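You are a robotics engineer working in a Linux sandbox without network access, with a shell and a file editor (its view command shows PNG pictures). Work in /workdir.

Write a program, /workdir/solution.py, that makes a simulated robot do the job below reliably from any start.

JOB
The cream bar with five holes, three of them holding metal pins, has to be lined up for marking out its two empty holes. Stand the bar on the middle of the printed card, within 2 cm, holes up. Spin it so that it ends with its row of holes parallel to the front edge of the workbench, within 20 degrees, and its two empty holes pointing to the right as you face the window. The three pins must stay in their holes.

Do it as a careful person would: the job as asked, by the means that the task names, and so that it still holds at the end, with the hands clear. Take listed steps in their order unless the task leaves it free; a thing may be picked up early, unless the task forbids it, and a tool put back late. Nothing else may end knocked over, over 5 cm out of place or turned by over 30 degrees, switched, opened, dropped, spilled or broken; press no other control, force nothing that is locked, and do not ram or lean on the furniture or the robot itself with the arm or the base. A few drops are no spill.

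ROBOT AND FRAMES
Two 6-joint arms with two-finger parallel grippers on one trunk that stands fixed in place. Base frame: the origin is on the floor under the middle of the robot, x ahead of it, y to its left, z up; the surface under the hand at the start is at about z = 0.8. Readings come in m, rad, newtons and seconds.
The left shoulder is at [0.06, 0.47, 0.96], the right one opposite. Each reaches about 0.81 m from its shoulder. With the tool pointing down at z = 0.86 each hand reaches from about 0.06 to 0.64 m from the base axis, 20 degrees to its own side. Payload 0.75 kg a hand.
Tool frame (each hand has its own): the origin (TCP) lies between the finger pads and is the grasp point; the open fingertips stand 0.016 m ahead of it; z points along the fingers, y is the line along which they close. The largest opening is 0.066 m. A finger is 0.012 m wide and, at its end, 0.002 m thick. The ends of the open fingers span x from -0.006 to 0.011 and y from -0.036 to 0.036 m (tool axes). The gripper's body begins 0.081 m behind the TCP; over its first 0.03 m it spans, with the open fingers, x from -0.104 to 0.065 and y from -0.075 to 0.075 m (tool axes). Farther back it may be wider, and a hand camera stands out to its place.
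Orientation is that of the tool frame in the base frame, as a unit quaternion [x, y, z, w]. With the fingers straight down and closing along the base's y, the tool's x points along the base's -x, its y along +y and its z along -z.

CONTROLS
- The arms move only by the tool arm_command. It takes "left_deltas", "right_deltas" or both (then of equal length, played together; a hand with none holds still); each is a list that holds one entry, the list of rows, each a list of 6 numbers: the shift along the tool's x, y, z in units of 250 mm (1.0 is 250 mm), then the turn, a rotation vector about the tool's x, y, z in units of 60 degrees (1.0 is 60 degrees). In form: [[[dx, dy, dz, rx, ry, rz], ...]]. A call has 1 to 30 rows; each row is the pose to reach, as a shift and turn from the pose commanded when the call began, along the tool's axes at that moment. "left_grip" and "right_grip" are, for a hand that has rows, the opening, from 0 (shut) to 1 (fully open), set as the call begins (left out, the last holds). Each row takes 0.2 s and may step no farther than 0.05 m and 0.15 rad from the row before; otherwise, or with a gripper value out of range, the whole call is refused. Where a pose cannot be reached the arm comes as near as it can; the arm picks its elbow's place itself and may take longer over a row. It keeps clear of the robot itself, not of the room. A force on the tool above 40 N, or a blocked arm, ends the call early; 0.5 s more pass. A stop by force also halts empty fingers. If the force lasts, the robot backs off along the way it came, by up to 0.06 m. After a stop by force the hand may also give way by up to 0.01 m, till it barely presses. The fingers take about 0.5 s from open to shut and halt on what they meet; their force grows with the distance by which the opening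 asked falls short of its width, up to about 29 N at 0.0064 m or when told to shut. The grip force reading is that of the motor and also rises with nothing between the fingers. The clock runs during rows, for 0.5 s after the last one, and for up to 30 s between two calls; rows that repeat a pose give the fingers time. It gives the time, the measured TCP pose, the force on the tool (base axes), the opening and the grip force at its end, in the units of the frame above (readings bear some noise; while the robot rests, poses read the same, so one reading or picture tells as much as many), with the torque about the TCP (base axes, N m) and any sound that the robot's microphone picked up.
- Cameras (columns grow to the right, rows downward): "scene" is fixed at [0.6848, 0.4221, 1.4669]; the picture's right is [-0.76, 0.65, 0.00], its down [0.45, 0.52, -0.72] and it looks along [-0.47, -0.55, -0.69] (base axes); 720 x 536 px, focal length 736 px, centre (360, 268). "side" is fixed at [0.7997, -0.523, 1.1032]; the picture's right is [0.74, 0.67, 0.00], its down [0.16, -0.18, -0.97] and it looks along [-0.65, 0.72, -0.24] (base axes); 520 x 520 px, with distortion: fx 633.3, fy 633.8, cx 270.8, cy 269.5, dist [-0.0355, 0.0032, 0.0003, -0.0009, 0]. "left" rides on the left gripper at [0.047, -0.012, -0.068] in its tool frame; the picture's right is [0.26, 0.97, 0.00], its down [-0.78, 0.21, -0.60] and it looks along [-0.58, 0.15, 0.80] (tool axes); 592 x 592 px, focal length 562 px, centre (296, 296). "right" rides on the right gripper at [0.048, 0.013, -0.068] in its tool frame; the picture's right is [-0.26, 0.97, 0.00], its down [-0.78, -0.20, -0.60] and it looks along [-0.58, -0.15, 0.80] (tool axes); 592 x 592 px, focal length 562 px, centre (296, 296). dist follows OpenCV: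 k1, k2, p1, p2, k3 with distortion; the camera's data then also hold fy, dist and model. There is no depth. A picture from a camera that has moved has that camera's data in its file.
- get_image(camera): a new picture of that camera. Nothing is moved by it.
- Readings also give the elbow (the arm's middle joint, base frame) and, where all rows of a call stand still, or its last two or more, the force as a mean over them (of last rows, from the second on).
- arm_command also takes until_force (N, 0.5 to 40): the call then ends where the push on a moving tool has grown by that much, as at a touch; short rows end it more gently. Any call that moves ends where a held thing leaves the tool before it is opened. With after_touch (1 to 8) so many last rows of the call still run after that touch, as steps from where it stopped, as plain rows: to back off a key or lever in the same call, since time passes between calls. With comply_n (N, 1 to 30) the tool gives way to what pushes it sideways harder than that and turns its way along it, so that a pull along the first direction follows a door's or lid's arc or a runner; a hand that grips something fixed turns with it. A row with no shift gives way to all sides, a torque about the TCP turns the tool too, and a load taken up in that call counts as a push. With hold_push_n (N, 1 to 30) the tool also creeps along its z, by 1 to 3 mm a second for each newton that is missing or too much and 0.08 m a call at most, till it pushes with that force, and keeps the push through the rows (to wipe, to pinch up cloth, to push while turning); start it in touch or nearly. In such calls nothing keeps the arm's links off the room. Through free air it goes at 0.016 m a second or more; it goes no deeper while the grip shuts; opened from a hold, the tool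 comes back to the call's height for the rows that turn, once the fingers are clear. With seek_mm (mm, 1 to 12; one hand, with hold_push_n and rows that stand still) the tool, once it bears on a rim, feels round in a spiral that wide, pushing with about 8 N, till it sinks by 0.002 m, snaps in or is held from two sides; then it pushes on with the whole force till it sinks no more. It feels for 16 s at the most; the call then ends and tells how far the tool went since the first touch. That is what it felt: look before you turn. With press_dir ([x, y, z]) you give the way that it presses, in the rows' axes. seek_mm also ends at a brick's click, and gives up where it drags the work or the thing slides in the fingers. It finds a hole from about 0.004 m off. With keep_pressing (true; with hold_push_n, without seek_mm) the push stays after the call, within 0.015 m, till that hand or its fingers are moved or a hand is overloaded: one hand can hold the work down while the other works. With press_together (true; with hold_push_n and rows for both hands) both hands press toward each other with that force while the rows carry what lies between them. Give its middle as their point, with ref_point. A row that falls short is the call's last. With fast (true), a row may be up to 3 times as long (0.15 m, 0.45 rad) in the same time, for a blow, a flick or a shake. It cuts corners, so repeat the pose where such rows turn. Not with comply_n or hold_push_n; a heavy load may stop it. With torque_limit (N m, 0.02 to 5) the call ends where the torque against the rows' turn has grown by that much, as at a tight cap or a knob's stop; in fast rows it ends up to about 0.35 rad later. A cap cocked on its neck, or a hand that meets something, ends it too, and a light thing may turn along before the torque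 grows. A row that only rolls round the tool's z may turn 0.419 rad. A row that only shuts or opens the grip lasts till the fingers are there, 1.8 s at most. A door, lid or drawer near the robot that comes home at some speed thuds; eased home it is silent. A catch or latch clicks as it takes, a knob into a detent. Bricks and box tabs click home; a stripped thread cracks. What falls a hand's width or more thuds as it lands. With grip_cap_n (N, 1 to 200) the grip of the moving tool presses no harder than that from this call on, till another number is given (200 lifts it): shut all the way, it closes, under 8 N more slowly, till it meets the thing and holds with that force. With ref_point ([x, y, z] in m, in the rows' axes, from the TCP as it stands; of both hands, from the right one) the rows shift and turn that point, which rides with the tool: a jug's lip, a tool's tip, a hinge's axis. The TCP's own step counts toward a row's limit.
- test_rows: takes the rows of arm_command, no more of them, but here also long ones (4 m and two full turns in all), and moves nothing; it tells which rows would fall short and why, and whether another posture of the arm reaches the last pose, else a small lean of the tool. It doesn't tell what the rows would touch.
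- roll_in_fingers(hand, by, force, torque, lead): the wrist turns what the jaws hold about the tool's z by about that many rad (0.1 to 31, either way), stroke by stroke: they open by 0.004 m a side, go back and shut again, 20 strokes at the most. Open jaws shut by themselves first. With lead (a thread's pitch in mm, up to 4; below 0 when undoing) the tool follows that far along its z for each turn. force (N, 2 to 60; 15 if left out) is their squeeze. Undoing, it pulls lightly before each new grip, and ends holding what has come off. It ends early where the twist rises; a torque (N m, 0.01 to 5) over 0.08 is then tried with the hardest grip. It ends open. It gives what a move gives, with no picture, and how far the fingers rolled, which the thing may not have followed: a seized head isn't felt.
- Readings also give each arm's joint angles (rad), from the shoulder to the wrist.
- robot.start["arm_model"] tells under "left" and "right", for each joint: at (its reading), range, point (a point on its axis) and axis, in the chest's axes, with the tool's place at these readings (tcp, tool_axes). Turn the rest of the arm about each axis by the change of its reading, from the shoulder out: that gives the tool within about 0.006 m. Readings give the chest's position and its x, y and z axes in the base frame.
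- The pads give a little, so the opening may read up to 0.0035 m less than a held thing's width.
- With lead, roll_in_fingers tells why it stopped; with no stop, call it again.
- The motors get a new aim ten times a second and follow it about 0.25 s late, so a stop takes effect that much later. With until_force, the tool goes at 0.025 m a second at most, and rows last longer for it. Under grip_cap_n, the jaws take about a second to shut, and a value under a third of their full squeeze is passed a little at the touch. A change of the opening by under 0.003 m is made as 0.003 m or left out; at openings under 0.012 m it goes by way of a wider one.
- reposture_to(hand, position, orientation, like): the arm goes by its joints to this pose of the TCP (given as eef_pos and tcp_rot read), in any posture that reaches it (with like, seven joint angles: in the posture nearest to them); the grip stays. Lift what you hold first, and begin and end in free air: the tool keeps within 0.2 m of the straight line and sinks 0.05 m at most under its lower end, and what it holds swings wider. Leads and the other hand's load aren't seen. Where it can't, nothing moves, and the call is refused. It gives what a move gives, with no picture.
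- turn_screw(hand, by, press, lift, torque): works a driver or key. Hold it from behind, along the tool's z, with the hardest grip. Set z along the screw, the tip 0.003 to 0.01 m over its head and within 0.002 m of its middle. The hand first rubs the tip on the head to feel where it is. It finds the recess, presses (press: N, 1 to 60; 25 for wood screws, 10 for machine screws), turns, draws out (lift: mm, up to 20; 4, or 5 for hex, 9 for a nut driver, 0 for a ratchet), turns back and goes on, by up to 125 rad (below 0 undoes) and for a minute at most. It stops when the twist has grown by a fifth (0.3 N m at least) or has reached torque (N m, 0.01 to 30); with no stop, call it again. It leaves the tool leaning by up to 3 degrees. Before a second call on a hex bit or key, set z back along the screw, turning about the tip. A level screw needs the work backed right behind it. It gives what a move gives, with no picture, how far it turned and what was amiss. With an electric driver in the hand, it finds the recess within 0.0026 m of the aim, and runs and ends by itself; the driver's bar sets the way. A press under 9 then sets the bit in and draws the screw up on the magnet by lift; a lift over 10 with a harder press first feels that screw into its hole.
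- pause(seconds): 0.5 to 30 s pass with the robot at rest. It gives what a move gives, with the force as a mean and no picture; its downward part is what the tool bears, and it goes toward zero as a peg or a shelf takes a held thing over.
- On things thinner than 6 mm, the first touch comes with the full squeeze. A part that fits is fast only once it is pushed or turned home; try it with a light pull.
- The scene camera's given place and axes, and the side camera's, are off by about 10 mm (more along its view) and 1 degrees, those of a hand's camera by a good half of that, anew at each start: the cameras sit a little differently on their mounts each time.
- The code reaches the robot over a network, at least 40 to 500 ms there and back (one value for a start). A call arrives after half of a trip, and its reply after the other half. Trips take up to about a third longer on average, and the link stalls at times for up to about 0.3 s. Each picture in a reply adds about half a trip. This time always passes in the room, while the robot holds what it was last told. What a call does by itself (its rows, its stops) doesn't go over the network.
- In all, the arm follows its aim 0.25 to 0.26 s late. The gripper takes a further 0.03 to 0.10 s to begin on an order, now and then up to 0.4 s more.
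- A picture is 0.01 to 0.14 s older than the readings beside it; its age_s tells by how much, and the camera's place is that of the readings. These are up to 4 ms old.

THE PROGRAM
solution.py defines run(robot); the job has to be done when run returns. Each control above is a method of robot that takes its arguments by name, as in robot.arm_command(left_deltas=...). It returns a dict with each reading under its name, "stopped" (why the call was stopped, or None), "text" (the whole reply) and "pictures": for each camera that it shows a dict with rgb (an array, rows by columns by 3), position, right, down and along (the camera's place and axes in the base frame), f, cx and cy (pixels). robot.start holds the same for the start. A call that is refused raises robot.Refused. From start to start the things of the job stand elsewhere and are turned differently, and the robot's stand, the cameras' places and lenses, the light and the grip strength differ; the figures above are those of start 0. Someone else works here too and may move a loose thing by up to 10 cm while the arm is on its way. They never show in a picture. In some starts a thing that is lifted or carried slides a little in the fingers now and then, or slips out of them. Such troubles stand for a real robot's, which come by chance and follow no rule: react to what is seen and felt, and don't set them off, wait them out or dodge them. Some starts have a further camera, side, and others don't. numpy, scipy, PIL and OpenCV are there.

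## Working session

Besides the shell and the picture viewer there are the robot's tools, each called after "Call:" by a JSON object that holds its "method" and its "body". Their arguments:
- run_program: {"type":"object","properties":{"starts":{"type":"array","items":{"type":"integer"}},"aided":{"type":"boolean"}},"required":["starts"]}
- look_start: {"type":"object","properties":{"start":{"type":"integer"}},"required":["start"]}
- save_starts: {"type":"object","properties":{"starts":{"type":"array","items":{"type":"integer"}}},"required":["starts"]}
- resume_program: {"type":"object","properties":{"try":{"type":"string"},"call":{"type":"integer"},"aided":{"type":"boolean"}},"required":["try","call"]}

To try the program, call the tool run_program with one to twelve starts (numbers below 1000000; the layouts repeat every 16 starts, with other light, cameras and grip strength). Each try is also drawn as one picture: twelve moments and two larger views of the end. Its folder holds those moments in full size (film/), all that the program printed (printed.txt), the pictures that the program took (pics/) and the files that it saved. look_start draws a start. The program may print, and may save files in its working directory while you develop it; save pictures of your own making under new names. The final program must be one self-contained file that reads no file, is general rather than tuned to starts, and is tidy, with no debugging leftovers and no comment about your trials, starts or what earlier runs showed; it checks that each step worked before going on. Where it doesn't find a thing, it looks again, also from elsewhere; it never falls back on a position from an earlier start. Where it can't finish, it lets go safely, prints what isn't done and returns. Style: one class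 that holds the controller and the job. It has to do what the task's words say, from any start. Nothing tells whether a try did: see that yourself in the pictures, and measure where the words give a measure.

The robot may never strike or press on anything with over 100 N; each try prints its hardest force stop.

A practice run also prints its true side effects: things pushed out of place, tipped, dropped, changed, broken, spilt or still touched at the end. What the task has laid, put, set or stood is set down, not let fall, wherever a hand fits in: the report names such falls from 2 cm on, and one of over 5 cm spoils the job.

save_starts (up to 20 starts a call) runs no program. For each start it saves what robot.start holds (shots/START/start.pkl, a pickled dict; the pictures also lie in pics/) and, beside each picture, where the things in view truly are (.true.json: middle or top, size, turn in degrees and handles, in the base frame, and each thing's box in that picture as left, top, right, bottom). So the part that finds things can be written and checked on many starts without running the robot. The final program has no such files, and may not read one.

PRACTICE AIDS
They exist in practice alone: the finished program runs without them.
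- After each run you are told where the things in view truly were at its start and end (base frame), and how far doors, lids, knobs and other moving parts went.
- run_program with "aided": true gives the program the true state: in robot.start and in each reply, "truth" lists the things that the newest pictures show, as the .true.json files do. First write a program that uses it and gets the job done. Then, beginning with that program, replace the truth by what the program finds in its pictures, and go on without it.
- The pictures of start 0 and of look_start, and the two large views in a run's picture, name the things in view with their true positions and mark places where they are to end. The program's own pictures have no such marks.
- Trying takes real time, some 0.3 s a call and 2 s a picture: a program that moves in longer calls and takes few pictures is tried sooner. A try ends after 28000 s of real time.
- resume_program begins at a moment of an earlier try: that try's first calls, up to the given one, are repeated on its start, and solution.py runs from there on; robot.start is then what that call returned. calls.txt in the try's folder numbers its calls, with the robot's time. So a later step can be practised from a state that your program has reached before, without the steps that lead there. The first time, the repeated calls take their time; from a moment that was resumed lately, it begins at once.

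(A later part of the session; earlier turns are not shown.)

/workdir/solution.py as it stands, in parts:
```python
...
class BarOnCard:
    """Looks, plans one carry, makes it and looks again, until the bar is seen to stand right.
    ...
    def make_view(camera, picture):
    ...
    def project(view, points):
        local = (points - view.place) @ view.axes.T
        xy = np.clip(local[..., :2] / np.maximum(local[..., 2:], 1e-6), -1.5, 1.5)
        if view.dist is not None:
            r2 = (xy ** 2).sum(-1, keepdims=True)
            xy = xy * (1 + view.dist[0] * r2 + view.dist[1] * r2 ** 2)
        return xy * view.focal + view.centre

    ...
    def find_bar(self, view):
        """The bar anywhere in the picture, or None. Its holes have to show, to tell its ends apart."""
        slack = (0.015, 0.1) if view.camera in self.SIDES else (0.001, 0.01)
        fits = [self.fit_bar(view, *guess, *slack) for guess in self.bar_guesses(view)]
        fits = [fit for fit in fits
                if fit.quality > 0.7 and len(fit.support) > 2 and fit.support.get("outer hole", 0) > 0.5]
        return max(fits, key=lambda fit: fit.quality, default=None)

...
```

Call:
{"method": "run_program", "body": {"starts": [1000,1001,1002,1003,1004,1005,1006,1007,1008,1009,1010,1011]}}

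```text
start 1000: the program ran to its end; ended at 129 s after 110 calls; force stops 0; side effects: none; picture: runs/020_start1000/film.png
truly, at the start (base frame, m): pin rack middle [0.45, 0.1, 0.811], turned -30.0 degrees; test card middle [0.352, -0.1, 0.8], turned 89.0 degrees; dowel pin middle [0.402, 0.128, 0.831], turned -30.0 degrees; dowel pin middle [0.426, 0.114, 0.831], turned -30.0 degrees; dowel pin middle [0.45, 0.1, 0.831], turned -30.0 degrees
truly, at the end (base frame, m): pin rack middle [0.349, -0.105, 0.811], turned -90.0 degrees; test card middle [0.352, -0.1, 0.8], turned 89.0 degrees; dowel pin middle [0.349, -0.104, 0.831], turned -93.0 degrees; silver housing bushing middle [0.57, -0.73, 0.829], slid to 0.0 (shut 0.0, open 0.012); dowel pin middle [0.349, -0.076, 0.831], turned -93.0 degrees; bearing housing middle [0.57, -0.73, 0.812], turned -90.0 degrees
truly, parts that move: silver housing bushing slides from 0 (shut) to 12 (open) mm: 0 at the start, 0 to 0 on the way, 0 at the end; vise release button slides from 0 (shut) to 6 (open) mm: -0 at the start, -0 to -0 on the way, -0 at the end
Trying again, because the arm was stopped (stopped in row 1 (right hand): the held thing left the tool; the commanded pose is now the measured one).
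Trying again, because the bar slid too far down the fingers.
Done: the bar stands 5 mm off the card's middle and 0 deg askew, with its three pins in.

start 1001: the program ran to its end; ended at 142 s after 124 calls; force stops 0; side effects: none; picture: runs/020_start1001/film.png
truly, at the start (base frame, m): pin rack middle [0.5, 0.1, 0.811], turned -30.0 degrees; test card middle [0.364, -0.162, 0.8], turned -165.0 degrees; dowel pin middle [0.452, 0.128, 0.831], turned -30.0 degrees; dowel pin middle [0.476, 0.114, 0.831], turned -30.0 degrees; dowel pin middle [0.5, 0.1, 0.831], turned -30.0 degrees
truly, at the end (base frame, m): pin rack middle [0.367, -0.163, 0.811], turned -91.0 degrees; test card middle [0.364, -0.162, 0.8], turned -165.0 degrees; dowel pin middle [0.368, -0.163, 0.831], turned -91.0 degrees; dowel pin middle [0.368, -0.135, 0.831], turned -91.0 degrees; dowel pin middle [0.369, -0.107, 0.831], turned -91.0 degrees
Trying again, because the bar slid too far down the fingers.
Trying again, because the bar slid too far down the fingers.
Done: the bar stands 4 mm off the card's middle and 2 deg askew, with its three pins in.

start 1002: the program ran to its end; ended at 89 s after 80 calls; force stops 0; side effects: none; picture: runs/020_start1002/film.png
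truly, at the start (base frame, m): pin rack middle [0.5, 0.15, 0.811], turned -30.0 degrees; test card middle [0.411, -0.124, 0.8], turned -63.0 degrees; dowel pin middle [0.452, 0.178, 0.831], turned -30.0 degrees; dowel pin middle [0.476, 0.164, 0.831], turned -30.0 degrees; dowel pin middle [0.5, 0.15, 0.831], turned -30.0 degrees
truly, at the end (base frame, m): pin rack middle [0.414, -0.123, 0.811], turned -90.0 degrees; test card middle [0.411, -0.124, 0.8], turned -63.0 degrees; dowel pin middle [0.414, -0.123, 0.831], turned -90.0 degrees; dowel pin middle [0.414, -0.095, 0.831], turned -90.0 degrees; silver housing bushing middle [0.62, -0.68, 0.829], slid to 0.0 (shut 0.0, open 0.012)
truly, parts that move: silver housing bushing slides from 0 (shut) to 12 (open) mm: 0 at the start, 0 to 0 on the way, 0 at the end
Done: the bar stands 2 mm off the card's middle and 0 deg askew, with its three pins in.

start 1003: the program ran to its end; ended at 92 s after 76 calls; force stops 0; side effects: none; picture: runs/020_start1003/film.png
truly, at the start (base frame, m): pin rack middle [0.45, 0.05, 0.811], turned -30.0 degrees; test card middle [0.35, -0.245, 0.8], turned -79.0 degrees; dowel pin middle [0.402, 0.078, 0.831], turned -30.0 degrees; dowel pin middle [0.426, 0.064, 0.831], turned -30.0 degrees; dowel pin middle [0.45, 0.05, 0.831], turned -30.0 degrees
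truly, at the end (base frame, m): pin rack middle [0.349, -0.247, 0.811], turned -89.0 degrees; test card middle [0.35, -0.245, 0.8], turned -79.0 degrees; dowel pin middle [0.348, -0.247, 0.831], turned -89.0 degrees; dowel pin middle [0.348, -0.219, 0.831], turned -88.0 degrees; dowel pin middle [0.348, -0.191, 0.831], turned -89.0 degrees
Done: the bar stands 5 mm off the card's middle and 1 deg askew, with its three pins in.

start 1004: the program ran to its end; ended at 44 s after 37 calls; force stops 0; side effects: none; picture: runs/020_start1004/film.png
truly, at the start (base frame, m): pin rack middle [0.4, 0.1, 0.811], turned -30.0 degrees; test card middle [0.308, -0.087, 0.8], turned -82.0 degrees; dowel pin middle [0.352, 0.128, 0.831], turned -30.0 degrees; dowel pin middle [0.376, 0.114, 0.831], turned -30.0 degrees; dowel pin middle [0.4, 0.1, 0.831], turned -30.0 degrees
truly, at the end (base frame, m): pin rack middle [0.311, -0.094, 0.811], turned -88.0 degrees; test card middle [0.308, -0.087, 0.8], turned -81.0 degrees; silver housing bushing middle [0.52, -0.73, 0.829], slid to 0.0 (shut 0.0, open 0.012); medium bolt middle [0.643, -0.501, 0.807], turned -76.0 degrees; dowel pin middle [0.311, -0.094, 0.831], turned -89.0 degrees; bearing housing middle [0.52, -0.73, 0.812], turned -90.0 degrees; medium bolt middle [0.652, -0.527, 0.807], turned -8.0 degrees; parts bin middle [0.664, -0.54, 0.838], turned -90.0 degrees; dowel pin middle [0.311, -0.066, 0.831], turned -88.0 degrees; short bolt middle [0.671, -0.53, 0.814], turned -139.0 degrees; short bolt middle [0.675, -0.528, 0.807], turned -123.0 degrees; medium bolt middle [0.683, -0.508, 0.807], turned -112.0 degrees; medium bolt middle [0.682, -0.534, 0.807], turned -124.0 degrees
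truly, parts that move: silver housing bushing slides from 0 (shut) to 12 (open) mm: 0 at the start, 0 to 0 on the way, 0 at the end
Done: the bar stands 8 mm off the card's middle and 1 deg askew, with its three pins in.

start 1005: the program ran to its end; ended at 78 s after 69 calls; force stops 0; side effects: none; picture: runs/020_start1005/film.png
truly, at the start (base frame, m): pin rack middle [0.45, 0.1, 0.811], turned -30.0 degrees; test card middle [0.363, -0.168, 0.8], turned 73.0 degrees; dowel pin middle [0.402, 0.128, 0.831], turned -30.0 degrees; dowel pin middle [0.426, 0.114, 0.831], turned -30.0 degrees; dowel pin middle [0.45, 0.1, 0.831], turned -30.0 degrees
truly, at the end (base frame, m): pin rack middle [0.367, -0.162, 0.811], turned -88.0 degrees; test card middle [0.363, -0.168, 0.8], turned 73.0 degrees; dowel pin middle [0.367, -0.162, 0.831], turned -88.0 degrees; dowel pin middle [0.366, -0.134, 0.831], turned -88.0 degrees; dowel pin middle [0.365, -0.106, 0.831], turned -88.0 degrees
Done: the bar stands 5 mm off the card's middle and 0 deg askew, with its three pins in.

start 1006: the program ran to its end; ended at 167 s after 115 calls; force stops 0; side effects: none; picture: runs/020_start1006/film.png
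truly, at the start (base frame, m): pin rack middle [0.45, 0.15, 0.811], turned -30.0 degrees; test card middle [0.353, -0.063, 0.8], turned 26.0 degrees; dowel pin middle [0.402, 0.178, 0.831], turned -30.0 degrees; dowel pin middle [0.426, 0.164, 0.831], turned -30.0 degrees; dowel pin middle [0.45, 0.15, 0.831], turned -30.0 degrees
truly, at the end (base frame, m): pin rack middle [0.35, -0.06, 0.811], turned -92.0 degrees; test card middle [0.349, -0.064, 0.8], turned 25.0 degrees; silver housing bushing middle [0.57, -0.68, 0.829], slid to 0.0 (shut 0.0, open 0.012); bearing housing middle [0.57, -0.68, 0.812], turned -90.0 degrees; dowel pin middle [0.35, -0.06, 0.831], turned -92.0 degrees; red housing bushing middle [0.57, -0.745, 0.829], slid to 0.0 (shut 0.0, open 0.012); medium bolt middle [0.693, -0.451, 0.807], turned -76.0 degrees
truly, parts that move: silver housing bushing slides from 0 (shut) to 12 (open) mm: 0 at the start, 0 to 0 on the way, 0 at the end; red housing bushing slides from 0 (shut) to 12 (open) mm: 0 at the start, 0 to 0 on the way, 0 at the end
Trying again, because the bar slid too far down the fingers.
Trying again, because the bar slid too far down the fingers.
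Trying again, because the bar slid too far down the fingers.
Done: the bar stands 6 mm off the card's middle and 2 deg askew, with its three pins in.

start 1007: the program ran to its end; ended at 48 s after 41 calls; force stops 0; side effects: none; picture: runs/020_start1007/film.png
truly, at the start (base frame, m): pin rack middle [0.45, 0.15, 0.811], turned -30.0 degrees; test card middle [0.337, -0.003, 0.8], turned 53.0 degrees; dowel pin middle [0.402, 0.178, 0.831], turned -30.0 degrees; dowel pin middle [0.45, 0.15, 0.831], turned -30.0 degrees; dowel pin middle [0.426, 0.164, 0.831], turned -30.0 degrees
truly, at the end (base frame, m): pin rack middle [0.337, -0.005, 0.811], turned -92.0 degrees; test card middle [0.337, -0.003, 0.8], turned 53.0 degrees; silver housing bushing middle [0.57, -0.68, 0.829], slid to 0.0 (shut 0.0, open 0.012); bearing housing middle [0.57, -0.68, 0.812], turned -90.0 degrees; medium bolt middle [0.693, -0.451, 0.807], turned -76.0 degrees; dowel pin middle [0.339, 0.051, 0.831], turned -92.0 degrees
truly, parts that move: silver housing bushing slides from 0 (shut) to 12 (open) mm: 0 at the start, 0 to 0 on the way, 0 at the end
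Done: the bar stands 2 mm off the card's middle and 1 deg askew, with its three pins in.

start 1008: the program ran to its end; ended at 85 s after 72 calls; force stops 0; side effects: none; picture: runs/020_start1008/film.png
truly, at the start (base frame, m): pin rack middle [0.4, 0.1, 0.811], turned -30.0 degrees; test card middle [0.457, -0.08, 0.8], turned 0.0 degrees; dowel pin middle [0.352, 0.128, 0.831], turned -30.0 degrees; dowel pin middle [0.376, 0.114, 0.831], turned -30.0 degrees; dowel pin middle [0.4, 0.1, 0.831], turned -30.0 degrees; parts bin middle [0.732, -0.061, 0.838], turned -92.0 degrees
truly, at the end (base frame, m): pin rack middle [0.459, -0.081, 0.811], turned -91.0 degrees; test card middle [0.457, -0.08, 0.8], turned 0.0 degrees; medium bolt middle [0.643, -0.501, 0.807], turned -76.0 degrees; medium bolt middle [0.652, -0.526, 0.807], turned -8.0 degrees; test block middle [0.545, 0.74, 0.834], turned -102.0 degrees; parts bin middle [0.664, -0.54, 0.838], turned -90.0 degrees; short bolt middle [0.671, -0.53, 0.814], turned -139.0 degrees; short bolt middle [0.675, -0.528, 0.807], turned -123.0 degrees; medium bolt middle [0.683, -0.508, 0.807], turned -112.0 degrees; dowel pin middle [0.459, -0.081, 0.831], turned -91.0 degrees; medium bolt middle [0.683, -0.534, 0.807], turned -124.0 degrees
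Trying again, because the bar slid too far down the fingers.
Done: the bar stands 4 mm off the card's middle and 1 deg askew, with its three pins in.

start 1009: the program ran to its end; ended at 119 s after 78 calls; force stops 0; side effects: none; picture: runs/020_start1009/film.png
truly, at the start (base frame, m): pin rack middle [0.45, 0.1, 0.811], turned -30.0 degrees; test card middle [0.439, -0.053, 0.8], turned -46.0 degrees; dowel pin middle [0.402, 0.128, 0.831], turned -30.0 degrees; dowel pin middle [0.426, 0.114, 0.831], turned -30.0 degrees; dowel pin middle [0.45, 0.1, 0.831], turned -30.0 degrees
truly, at the end (base frame, m): pin rack middle [0.446, -0.053, 0.811], turned -90.0 degrees; test card middle [0.439, -0.053, 0.8], turned -46.0 degrees; silver housing bushing middle [0.57, -0.73, 0.829], slid to 0.0 (shut 0.0, open 0.012); bearing housing middle [0.57, -0.73, 0.812], turned -90.0 degrees
truly, parts that move: silver housing bushing slides from 0 (shut) to 12 (open) mm: 0 at the start, 0 to 0 on the way, 0 at the end
Done: the bar stands 7 mm off the card's middle and 2 deg askew, with its three pins in.

start 1010: the program ran to its end; ended at 78 s after 74 calls; force stops 0; side effects: none; picture: runs/020_start1010/film.png
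truly, at the start (base frame, m): pin rack middle [0.4, 0.05, 0.811], turned -30.0 degrees; test card middle [0.311, -0.215, 0.8], turned 19.0 degrees; dowel pin middle [0.376, 0.064, 0.831], turned -30.0 degrees; dowel pin middle [0.352, 0.078, 0.831], turned -30.0 degrees; dowel pin middle [0.4, 0.05, 0.831], turned -30.0 degrees; parts bin middle [0.732, -0.111, 0.838], turned -92.0 degrees
truly, at the end (base frame, m): pin rack middle [0.312, -0.212, 0.811], turned -89.0 degrees; test card middle [0.311, -0.215, 0.8], turned 19.0 degrees; dowel pin middle [0.312, -0.211, 0.831], turned -89.0 degrees; dowel pin middle [0.312, -0.183, 0.831], turned -89.0 degrees; dowel pin middle [0.311, -0.156, 0.831], turned -89.0 degrees; medium bolt middle [0.652, -0.577, 0.807], turned -8.0 degrees; parts bin middle [0.664, -0.59, 0.838], turned -90.0 degrees; short bolt middle [0.671, -0.58, 0.814], turned -139.0 degrees
Done: the bar stands 4 mm off the card's middle and 0 deg askew, with its three pins in.

start 1011: the program ran to its end; ended at 97 s after 65 calls; force stops 0; side effects: none; picture: runs/020_start1011/film.png
truly, at the start (base frame, m): pin rack middle [0.45, 0.15, 0.811], turned -30.0 degrees; test card middle [0.465, -0.015, 0.8], turned -90.0 degrees; dowel pin middle [0.402, 0.178, 0.831], turned -30.0 degrees; dowel pin middle [0.426, 0.164, 0.831], turned -30.0 degrees; dowel pin middle [0.45, 0.15, 0.831], turned -30.0 degrees
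truly, at the end (base frame, m): pin rack middle [0.466, -0.014, 0.811], turned -90.0 degrees; test card middle [0.465, -0.015, 0.8], turned -90.0 degrees; silver housing bushing middle [0.57, -0.68, 0.829], slid to 0.0 (shut 0.0, open 0.012); bearing housing middle [0.57, -0.68, 0.812], turned -90.0 degrees; red housing bushing middle [0.57, -0.745, 0.829], slid to 0.0 (shut 0.0, open 0.012); medium bolt middle [0.693, -0.451, 0.807], turned -76.0 degrees
truly, parts that move: silver housing bushing slides from 0 (shut) to 12 (open) mm: 0 at the start, 0 to 0 on the way, 0 at the end; red housing bushing slides from 0 (shut) to 12 (open) mm: 0 at the start, 0 to 0 on the way, 0 at the end
Done: the bar stands 3 mm off the card's middle and 0 deg askew, with its three pins in.
```

Call:
{"method": "run_program", "body": {"starts": [1012,1013,1014,1015,52016,73121,90418,130579,245684,377781,610022,888887]}}

```text
start 1012: the program ran to its end; ended at 51 s after 43 calls; force stops 0; side effects: none; picture: runs/021_start1012/film.png
truly, at the start (base frame, m): pin rack middle [0.45, 0.15, 0.811], turned -30.0 degrees; test card middle [0.348, -0.019, 0.8], turned -133.0 degrees; dowel pin middle [0.402, 0.178, 0.831], turned -30.0 degrees; dowel pin middle [0.426, 0.164, 0.831], turned -30.0 degrees; dowel pin middle [0.45, 0.15, 0.831], turned -30.0 degrees
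truly, at the end (base frame, m): pin rack middle [0.352, -0.024, 0.811], turned -90.0 degrees; test card middle [0.348, -0.019, 0.8], turned -133.0 degrees; silver housing bushing middle [0.57, -0.68, 0.829], slid to 0.0 (shut 0.0, open 0.012); bearing housing middle [0.57, -0.68, 0.812], turned -90.0 degrees; red housing bushing middle [0.57, -0.745, 0.829], slid to 0.0 (shut 0.0, open 0.012); medium bolt middle [0.693, -0.451, 0.807], turned -76.0 degrees
truly, parts that move: silver housing bushing slides from 0 (shut) to 12 (open) mm: 0 at the start, 0 to 0 on the way, 0 at the end; red housing bushing slides from 0 (shut) to 12 (open) mm: 0 at the start, 0 to 0 on the way, 0 at the end
Done: the bar stands 7 mm off the card's middle and 0 deg askew, with its three pins in.

start 1013: the program ran to its end; ended at 101 s after 73 calls; force stops 0; side effects: none; picture: runs/021_start1013/film.png
truly, at the start (base frame, m): pin rack middle [0.45, 0.1, 0.811], turned -30.0 degrees; test card middle [0.325, -0.171, 0.8], turned 12.0 degrees; dowel pin middle [0.402, 0.128, 0.831], turned -30.0 degrees; dowel pin middle [0.426, 0.114, 0.831], turned -30.0 degrees; dowel pin middle [0.45, 0.1, 0.831], turned -30.0 degrees
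truly, at the end (base frame, m): pin rack middle [0.331, -0.17, 0.811], turned -91.0 degrees; test card middle [0.325, -0.171, 0.8], turned 12.0 degrees; dowel pin middle [0.331, -0.17, 0.831], turned -91.0 degrees; dowel pin middle [0.331, -0.142, 0.831], turned -91.0 degrees; dowel pin middle [0.331, -0.114, 0.831], turned -91.0 degrees
truly, parts that move: vise release button slides from 0 (shut) to 6 (open) mm: -0 at the start, -0 to -0 on the way, -0 at the end
Done: the bar stands 7 mm off the card's middle and 0 deg askew, with its three pins in.

start 1014: the program ran to its end; ended at 72 s after 60 calls; force stops 0; side effects: none; picture: runs/021_start1014/film.png
truly, at the start (base frame, m): pin rack middle [0.45, 0.15, 0.811], turned -30.0 degrees; test card middle [0.382, -0.044, 0.8], turned -90.0 degrees; dowel pin middle [0.402, 0.178, 0.831], turned -30.0 degrees; dowel pin middle [0.426, 0.164, 0.831], turned -30.0 degrees; dowel pin middle [0.45, 0.15, 0.831], turned -30.0 degrees
truly, at the end (base frame, m): pin rack middle [0.382, -0.044, 0.811], turned -89.0 degrees; test card middle [0.382, -0.044, 0.8], turned -90.0 degrees; bearing housing middle [0.57, -0.68, 0.812], turned -90.0 degrees; medium bolt middle [0.693, -0.451, 0.807], turned -76.0 degrees
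Trying again, because the bar slid too far down the fingers.
Done: the bar stands 1 mm off the card's middle and 1 deg askew, with its three pins in.

start 1015: the program ran to its end; ended at 86 s after 73 calls; force stops 0; side effects: none; picture: runs/021_start1015/film.png
truly, at the start (base frame, m): pin rack middle [0.45, 0.15, 0.811], turned -30.0 degrees; test card middle [0.405, -0.083, 0.8], turned 16.0 degrees; dowel pin middle [0.402, 0.178, 0.831], turned -30.0 degrees; dowel pin middle [0.426, 0.164, 0.831], turned -30.0 degrees; dowel pin middle [0.45, 0.15, 0.831], turned -30.0 degrees
truly, at the end (base frame, m): pin rack middle [0.406, -0.083, 0.811], turned -90.0 degrees; test card middle [0.405, -0.083, 0.8], turned 16.0 degrees; silver housing bushing middle [0.57, -0.68, 0.829], slid to 0.0 (shut 0.0, open 0.012); bearing housing middle [0.57, -0.68, 0.812], turned -90.0 degrees; dowel pin middle [0.407, -0.083, 0.831], turned -90.0 degrees; red housing bushing middle [0.57, -0.745, 0.829], slid to 0.0 (shut 0.0, open 0.012); medium bolt middle [0.693, -0.451, 0.807], turned -76.0 degrees
truly, parts that move: silver housing bushing slides from 0 (shut) to 12 (open) mm: 0 at the start, 0 to 0 on the way, 0 at the end; red housing bushing slides from 0 (shut) to 12 (open) mm: 0 at the start, 0 to 0 on the way, 0 at the end
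Done: the bar stands 2 mm off the card's middle and 0 deg askew, with its three pins in.

start 52016: the program ran to its end; ended at 80 s after 69 calls; force stops 0; side effects: none; picture: runs/021_start52016/film.png
truly, at the start (base frame, m): pin rack middle [0.4, 0.1, 0.811], turned -30.0 degrees; test card middle [0.457, -0.08, 0.8], turned 0.0 degrees; dowel pin middle [0.352, 0.128, 0.831], turned -30.0 degrees; dowel pin middle [0.376, 0.114, 0.831], turned -30.0 degrees; dowel pin middle [0.4, 0.1, 0.831], turned -30.0 degrees; parts bin middle [0.732, -0.061, 0.838], turned -92.0 degrees
truly, at the end (base frame, m): pin rack middle [0.458, -0.074, 0.811], turned -91.0 degrees; test card middle [0.457, -0.08, 0.8], turned 0.0 degrees; medium bolt middle [0.643, -0.501, 0.807], turned -76.0 degrees; medium bolt middle [0.652, -0.527, 0.807], turned -8.0 degrees; parts bin middle [0.664, -0.54, 0.838], turned -90.0 degrees; short bolt middle [0.671, -0.53, 0.814], turned -139.0 degrees; short bolt middle [0.675, -0.528, 0.807], turned -123.0 degrees; medium bolt middle [0.683, -0.508, 0.807], turned -112.0 degrees
Done: the bar stands 6 mm off the card's middle and 1 deg askew, with its three pins in.

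start 73121: the program ran to its end; ended at 100 s after 79 calls; force stops 0; side effects: none; picture: runs/021_start73121/film.png
truly, at the start (base frame, m): pin rack middle [0.45, 0.1, 0.811], turned -30.0 degrees; test card middle [0.439, -0.053, 0.8], turned -46.0 degrees; dowel pin middle [0.402, 0.128, 0.831], turned -30.0 degrees; dowel pin middle [0.426, 0.114, 0.831], turned -30.0 degrees; dowel pin middle [0.45, 0.1, 0.831], turned -30.0 degrees
truly, at the end (base frame, m): pin rack middle [0.441, -0.049, 0.811], turned -89.0 degrees; test card middle [0.439, -0.053, 0.8], turned -45.0 degrees; silver housing bushing middle [0.57, -0.73, 0.829], slid to 0.0 (shut 0.0, open 0.012); bearing housing middle [0.57, -0.73, 0.812], turned -90.0 degrees
truly, parts that move: silver housing bushing slides from 0 (shut) to 12 (open) mm: 0 at the start, 0 to 0 on the way, 0 at the end
Trying again, because the arm was stopped (stopped in row 2 (left hand): the held thing left the tool; the commanded pose is now the measured one).
Trying again, because the hand's camera lost the bar.
Done: the bar stands 5 mm off the card's middle and 0 deg askew, with its three pins in.

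start 90418: the program ran to its end; ended at 93 s after 74 calls; force stops 0; side effects: none; picture: runs/021_start90418/film.png
truly, at the start (base frame, m): pin rack middle [0.4, 0.05, 0.811], turned -30.0 degrees; test card middle [0.311, -0.215, 0.8], turned 19.0 degrees; dowel pin middle [0.352, 0.078, 0.831], turned -30.0 degrees; dowel pin middle [0.376, 0.064, 0.831], turned -30.0 degrees; dowel pin middle [0.4, 0.05, 0.831], turned -30.0 degrees
truly, at the end (base frame, m): pin rack middle [0.314, -0.214, 0.811], turned -89.0 degrees; test card middle [0.311, -0.215, 0.8], turned 19.0 degrees; dowel pin middle [0.314, -0.214, 0.831], turned -89.0 degrees; dowel pin middle [0.314, -0.186, 0.831], turned -89.0 degrees; dowel pin middle [0.314, -0.158, 0.831], turned -90.0 degrees; test block middle [0.545, 0.69, 0.834], turned -102.0 degrees; medium bolt middle [0.652, -0.577, 0.807], turned -8.0 degrees; parts bin middle [0.664, -0.59, 0.838], turned -90.0 degrees; short bolt middle [0.671, -0.58, 0.814], turned -139.0 degrees
truly, parts that move: vise release button slides from 0 (shut) to 6 (open) mm: -0 at the start, -0 to -0 on the way, -0 at the end
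Done: the bar stands 1 mm off the card's middle and 1 deg askew, with its three pins in.

start 130579: the program ran to its end; ended at 133 s after 98 calls; force stops 0; side effects: none; picture: runs/021_start130579/film.png
truly, at the start (base frame, m): pin rack middle [0.45, 0.15, 0.811], turned -30.0 degrees; test card middle [0.465, -0.015, 0.8], turned -90.0 degrees; dowel pin middle [0.402, 0.178, 0.831], turned -30.0 degrees; dowel pin middle [0.426, 0.164, 0.831], turned -30.0 degrees; dowel pin middle [0.45, 0.15, 0.831], turned -30.0 degrees
truly, at the end (base frame, m): pin rack middle [0.467, -0.015, 0.811], turned -91.0 degrees; test card middle [0.465, -0.015, 0.8], turned -90.0 degrees; silver housing bushing middle [0.57, -0.68, 0.829], slid to 0.0 (shut 0.0, open 0.012); bearing housing middle [0.57, -0.68, 0.812], turned -90.0 degrees; red housing bushing middle [0.57, -0.745, 0.829], slid to 0.0 (shut 0.0, open 0.012)
truly, parts that move: silver housing bushing slides from 0 (shut) to 12 (open) mm: 0 at the start, 0 to 0 on the way, 0 at the end; red housing bushing slides from 0 (shut) to 12 (open) mm: 0 at the start, 0 to 0 on the way, 0 at the end
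Trying again, because the bar slid too far down the fingers.
Done: the bar stands 5 mm off the card's middle and 1 deg askew, with its three pins in.

start 245684: the program ran to its end; ended at 44 s after 39 calls; force stops 0; side effects: none; picture: runs/021_start245684/film.png
truly, at the start (base frame, m): pin rack middle [0.45, 0.15, 0.811], turned -30.0 degrees; test card middle [0.348, -0.019, 0.8], turned -132.0 degrees; dowel pin middle [0.402, 0.178, 0.831], turned -30.0 degrees; dowel pin middle [0.426, 0.164, 0.831], turned -30.0 degrees; dowel pin middle [0.45, 0.15, 0.831], turned -30.0 degrees
truly, at the end (base frame, m): pin rack middle [0.35, -0.021, 0.811], turned -90.0 degrees; test card middle [0.348, -0.019, 0.8], turned -132.0 degrees; silver housing bushing middle [0.57, -0.68, 0.829], slid to 0.0 (shut 0.0, open 0.012); bearing housing middle [0.57, -0.68, 0.812], turned -90.0 degrees; red housing bushing middle [0.57, -0.745, 0.829], slid to 0.0 (shut 0.0, open 0.012); medium bolt middle [0.693, -0.451, 0.807], turned -76.0 degrees
truly, parts that move: silver housing bushing slides from 0 (shut) to 12 (open) mm: 0 at the start, 0 to 0 on the way, 0 at the end; red housing bushing slides from 0 (shut) to 12 (open) mm: 0 at the start, 0 to 0 on the way, 0 at the end
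Done: the bar stands 2 mm off the card's middle and 0 deg askew, with its three pins in.

start 377781: the program ran to its end; ended at 89 s after 71 calls; force stops 0; side effects: none; picture: runs/021_start377781/film.png
truly, at the start (base frame, m): pin rack middle [0.45, 0.1, 0.811], turned -30.0 degrees; test card middle [0.325, -0.171, 0.8], turned 12.0 degrees; dowel pin middle [0.402, 0.128, 0.831], turned -30.0 degrees; dowel pin middle [0.426, 0.114, 0.831], turned -30.0 degrees; dowel pin middle [0.45, 0.1, 0.831], turned -30.0 degrees
truly, at the end (base frame, m): pin rack middle [0.329, -0.169, 0.811], turned -90.0 degrees; test card middle [0.325, -0.171, 0.8], turned 12.0 degrees; dowel pin middle [0.328, -0.169, 0.831], turned -90.0 degrees; dowel pin middle [0.328, -0.141, 0.831], turned -90.0 degrees; dowel pin middle [0.328, -0.113, 0.831], turned -90.0 degrees
Done: the bar stands 4 mm off the card's middle and 0 deg askew, with its three pins in.

start 610022: the program ran to its end; ended at 87 s after 66 calls; force stops 0; side effects: none; picture: runs/021_start610022/film.png
truly, at the start (base frame, m): pin rack middle [0.45, 0.15, 0.811], turned -30.0 degrees; test card middle [0.382, -0.044, 0.8], turned -90.0 degrees; dowel pin middle [0.402, 0.178, 0.831], turned -30.0 degrees; dowel pin middle [0.426, 0.164, 0.831], turned -30.0 degrees; dowel pin middle [0.45, 0.15, 0.831], turned -30.0 degrees
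truly, at the end (base frame, m): pin rack middle [0.386, -0.04, 0.811], turned -90.0 degrees; test card middle [0.38, -0.044, 0.8], turned -90.0 degrees; bearing housing middle [0.57, -0.68, 0.812], turned -90.0 degrees; medium bolt middle [0.693, -0.451, 0.807], turned -76.0 degrees
Done: the bar stands 6 mm off the card's middle and 0 deg askew, with its three pins in.

start 888887: the program ran to its end; ended at 82 s after 71 calls; force stops 0; side effects: none; picture: runs/021_start888887/film.png
truly, at the start (base frame, m): pin rack middle [0.45, 0.15, 0.811], turned -30.0 degrees; test card middle [0.405, -0.083, 0.8], turned 16.0 degrees; dowel pin middle [0.402, 0.178, 0.831], turned -30.0 degrees; dowel pin middle [0.426, 0.164, 0.831], turned -30.0 degrees; dowel pin middle [0.45, 0.15, 0.831], turned -30.0 degrees
truly, at the end (base frame, m): pin rack middle [0.401, -0.083, 0.811], turned -89.0 degrees; test card middle [0.405, -0.083, 0.8], turned 16.0 degrees; dowel pin middle [0.401, -0.083, 0.831], turned -89.0 degrees; red housing bushing middle [0.57, -0.745, 0.829], slid to 0.0 (shut 0.0, open 0.012); medium bolt middle [0.693, -0.451, 0.807], turned -76.0 degrees
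truly, parts that move: red housing bushing slides from 0 (shut) to 12 (open) mm: 0 at the start, 0 to 0 on the way, 0 at the end
Done: the bar stands 4 mm off the card's middle and 0 deg askew, with its three pins in.
```

```bash
cd /workdir && ls runs/020_start1000/film runs/020_start1000/pics | head -40; ls runs/020_start1000/pics | tail -6
```

```text
runs/020_start1000/film:
00_0s.png
01_11s.png
02_27s.png
03_37s.png
04_49s.png
05_65s.png
06_72s.png
07_89s.png
08_94s.png
09_109s.png
10_126s.png
11_129s.png

runs/020_start1000/pics:
000_left.json
000_left.png
000_right.json
000_right.png
000_scene.json
000_scene.png
000_side.json
000_side.png
003_scene.json
003_scene.png
006_left.json
006_left.png
008_left.json
008_left.png
010_left.json
010_left.png
012_left.json
012_left.png
015_left.json
015_left.png
022_left.json
022_left.png
024_left.json
024_left.png
026_left.json
119_right.json
119_right.png
128_scene.json
128_scene.png
129_scene.json
129_scene.png
```

```bash
cd /workdir && cat > tmp/ends.py <<'EOF'
import glob,json,cv2,numpy as np,sys,types
sys.path.insert(0,'.')
import solution
J=solution.BarOnCard(types.SimpleNamespace(start={}))
tiles=[]
for d in sorted(glob.glob('runs/02[01]_start*'),key=lambda s:int(s.split('start')[1])):
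    f=sorted(glob.glob(d+'/pics/*_scene.png'))[-1]
    im=cv2.imread(f); c=json.load(open(f[:-3]+'json')); c['rgb']=im[:,:,::-1]
    v=J.make_view('scene',c); b=J.find_bar(v)
    x,y=J.project(v,b.place).astype(int)
    t=cv2.resize(cv2.copyMakeBorder(im,80,80,80,80,0)[y+80-55:y+80+55,x+80-70:x+80+70],None,fx=2,fy=2,interpolation=cv2.INTER_CUBIC)
    cv2.putText(t,d.split('start')[1],(5,20),0,0.6,(0,0,255),2); tiles.append(t)
cv2.imwrite('tmp/a.png',np.vstack([np.hstack(tiles[i:i+6]) for i in range(0,24,6)]))
EOF
python tmp/ends.py; cat runs/021_start73121/calls.txt | cut -c1-140 | sed -n 15,60p
```

```text
15 20.2 s arm_command
16 21.1 s arm_command
17 21.2 s get_image
18 22.4 s arm_command
19 22.5 s get_image
20 24.6 s arm_command
21 25.6 s arm_command
22 27.5 s arm_command
23 30.3 s arm_command
24 30.5 s get_image
25 37.1 s arm_command
26 37.2 s get_image
27 39.7 s arm_command
28 39.8 s get_image
29 41.4 s arm_command
30 41.5 s get_image
31 42.7 s arm_command
32 44.0 s arm_command
33 45.2 s arm_command
34 46.2 s arm_command
35 47.2 s arm_command
36 47.3 s get_image
37 48.5 s arm_command
38 48.6 s get_image
39 49.8 s arm_command
40 50.0 s get_image
41 51.1 s arm_command
42 51.5 s get_image
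43 52.9 s arm_command
44 53.9 s arm_command
45 54.9 s arm_command
46 56.0 s arm_command
47 57.4 s arm_command
48 59.5 s arm_command
49 60.5 s arm_command
50 64.0 s arm_command
51 64.1 s get_image
52 70.2 s arm_command
53 70.4 s get_image
54 72.9 s arm_command
55 73.1 s get_image
56 74.7 s arm_command
57 74.8 s get_image
58 75.9 s arm_command
59 76.2 s get_image
60 77.3 s arm_command
```

View /workdir/tmp/a.png

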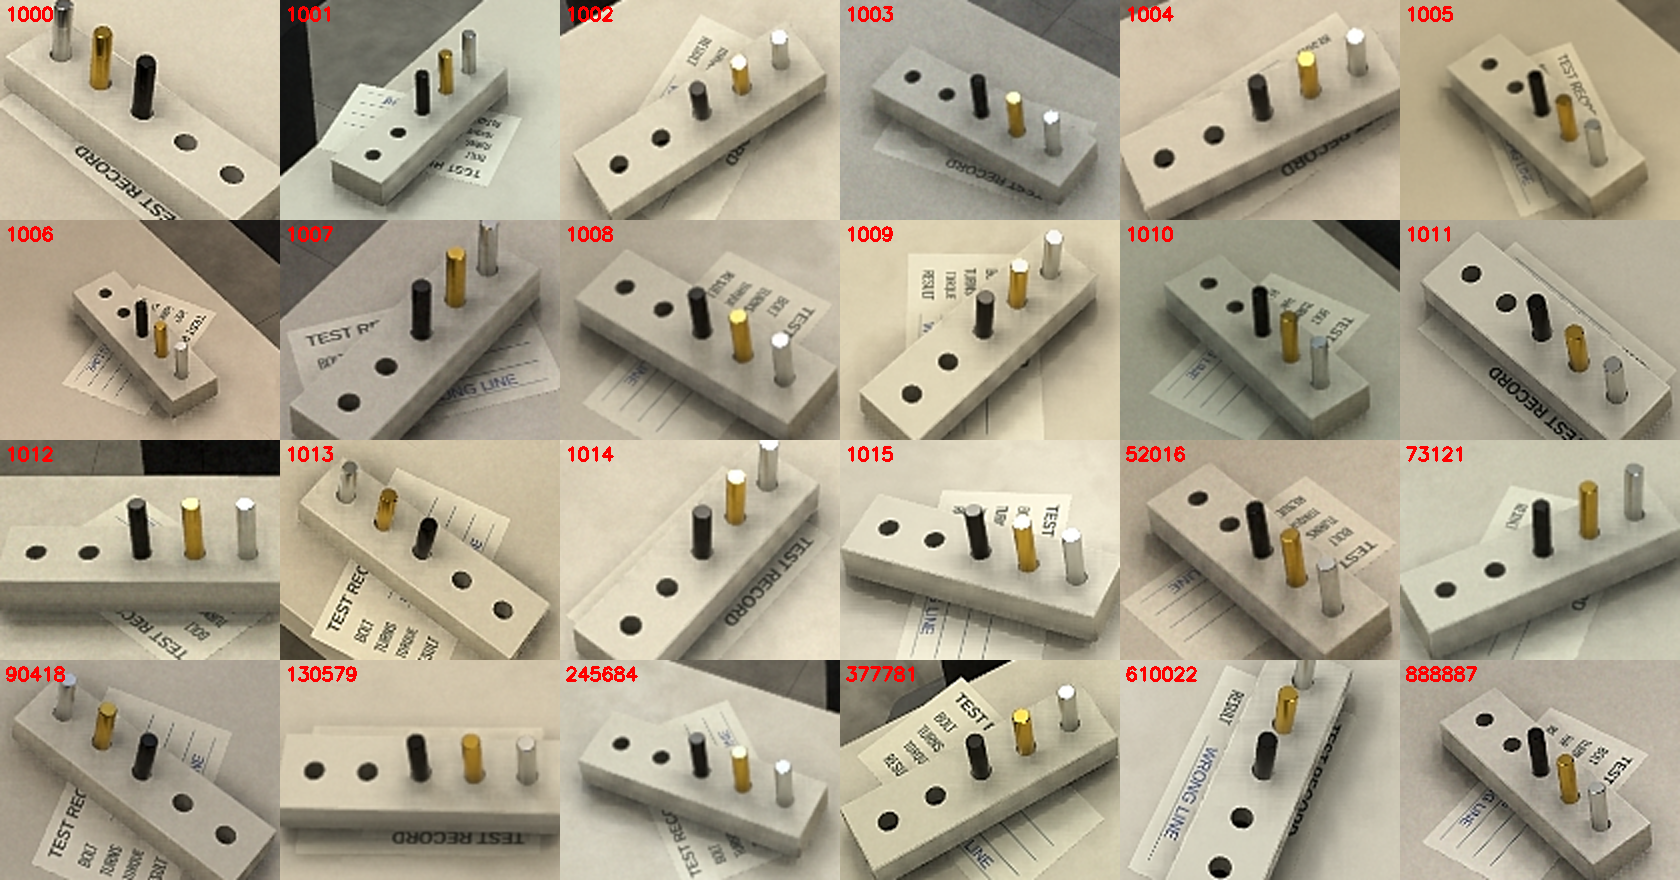

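View /workdir/runs/021_start73121/film.png

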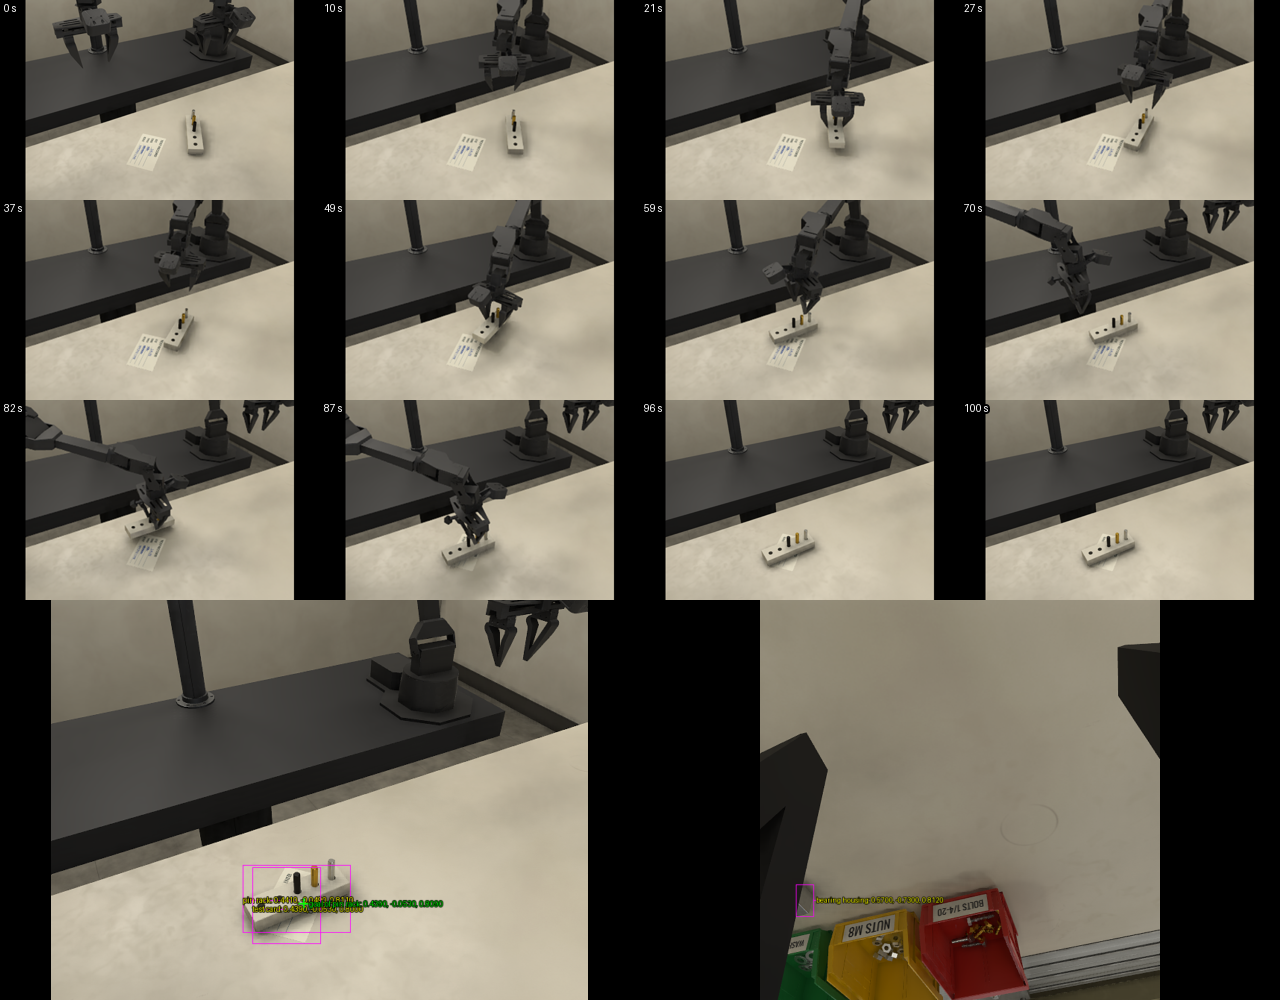

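```bash
cd /workdir && ls runs/021_start73121/pics/*left.png | tr '\n' ' '; python - <<'EOF'
import glob,cv2,numpy as np
fs=sorted(glob.glob('/workdir/runs/021_start73121/pics/*left.png'))[-3:]
cv2.imwrite('/workdir/tmp/a.png',np.hstack([cv2.resize(cv2.imread(f),None,fx=0.75,fy=0.75) for f in fs]))
EOF
cmp solution.py runs/021_start73121/solution.py && echo same; grep -h "Trying" runs/02[01]_start*/printed.txt | cut -c1-60 | sort | uniq -c; grep -l Trying runs/02[01]_start*/printed.txt | wc -l
```

```text
runs/021_start73121/pics/000_left.png runs/021_start73121/pics/006_left.png runs/021_start73121/pics/008_left.png runs/021_start73121/pics/010_left.png runs/021_start73121/pics/013_left.png runs/021_start73121/pics/020_left.png runs/021_start73121/pics/022_left.png runs/021_start73121/pics/031_left.png runs/021_start73121/pics/033_left.png runs/021_start73121/pics/035_left.png runs/021_start73121/pics/042_left.png runs/021_start73121/pics/045_left.png runs/021_start73121/pics/047_left.png runs/021_start73121/pics/049_left.png same
      1 Trying again, because the arm was stopped (stopped in row 1 
      1 Trying again, because the arm was stopped (stopped in row 2 
      9 Trying again, because the bar slid too far down the fingers.
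      1 Trying again, because the hand's camera lost the bar.
7
```

View /workdir/tmp/a.png

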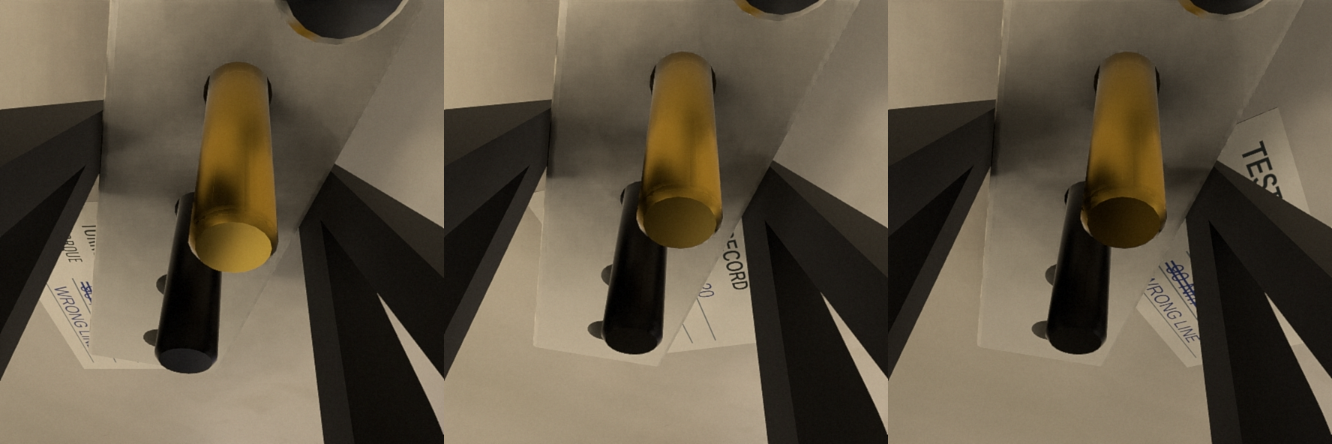

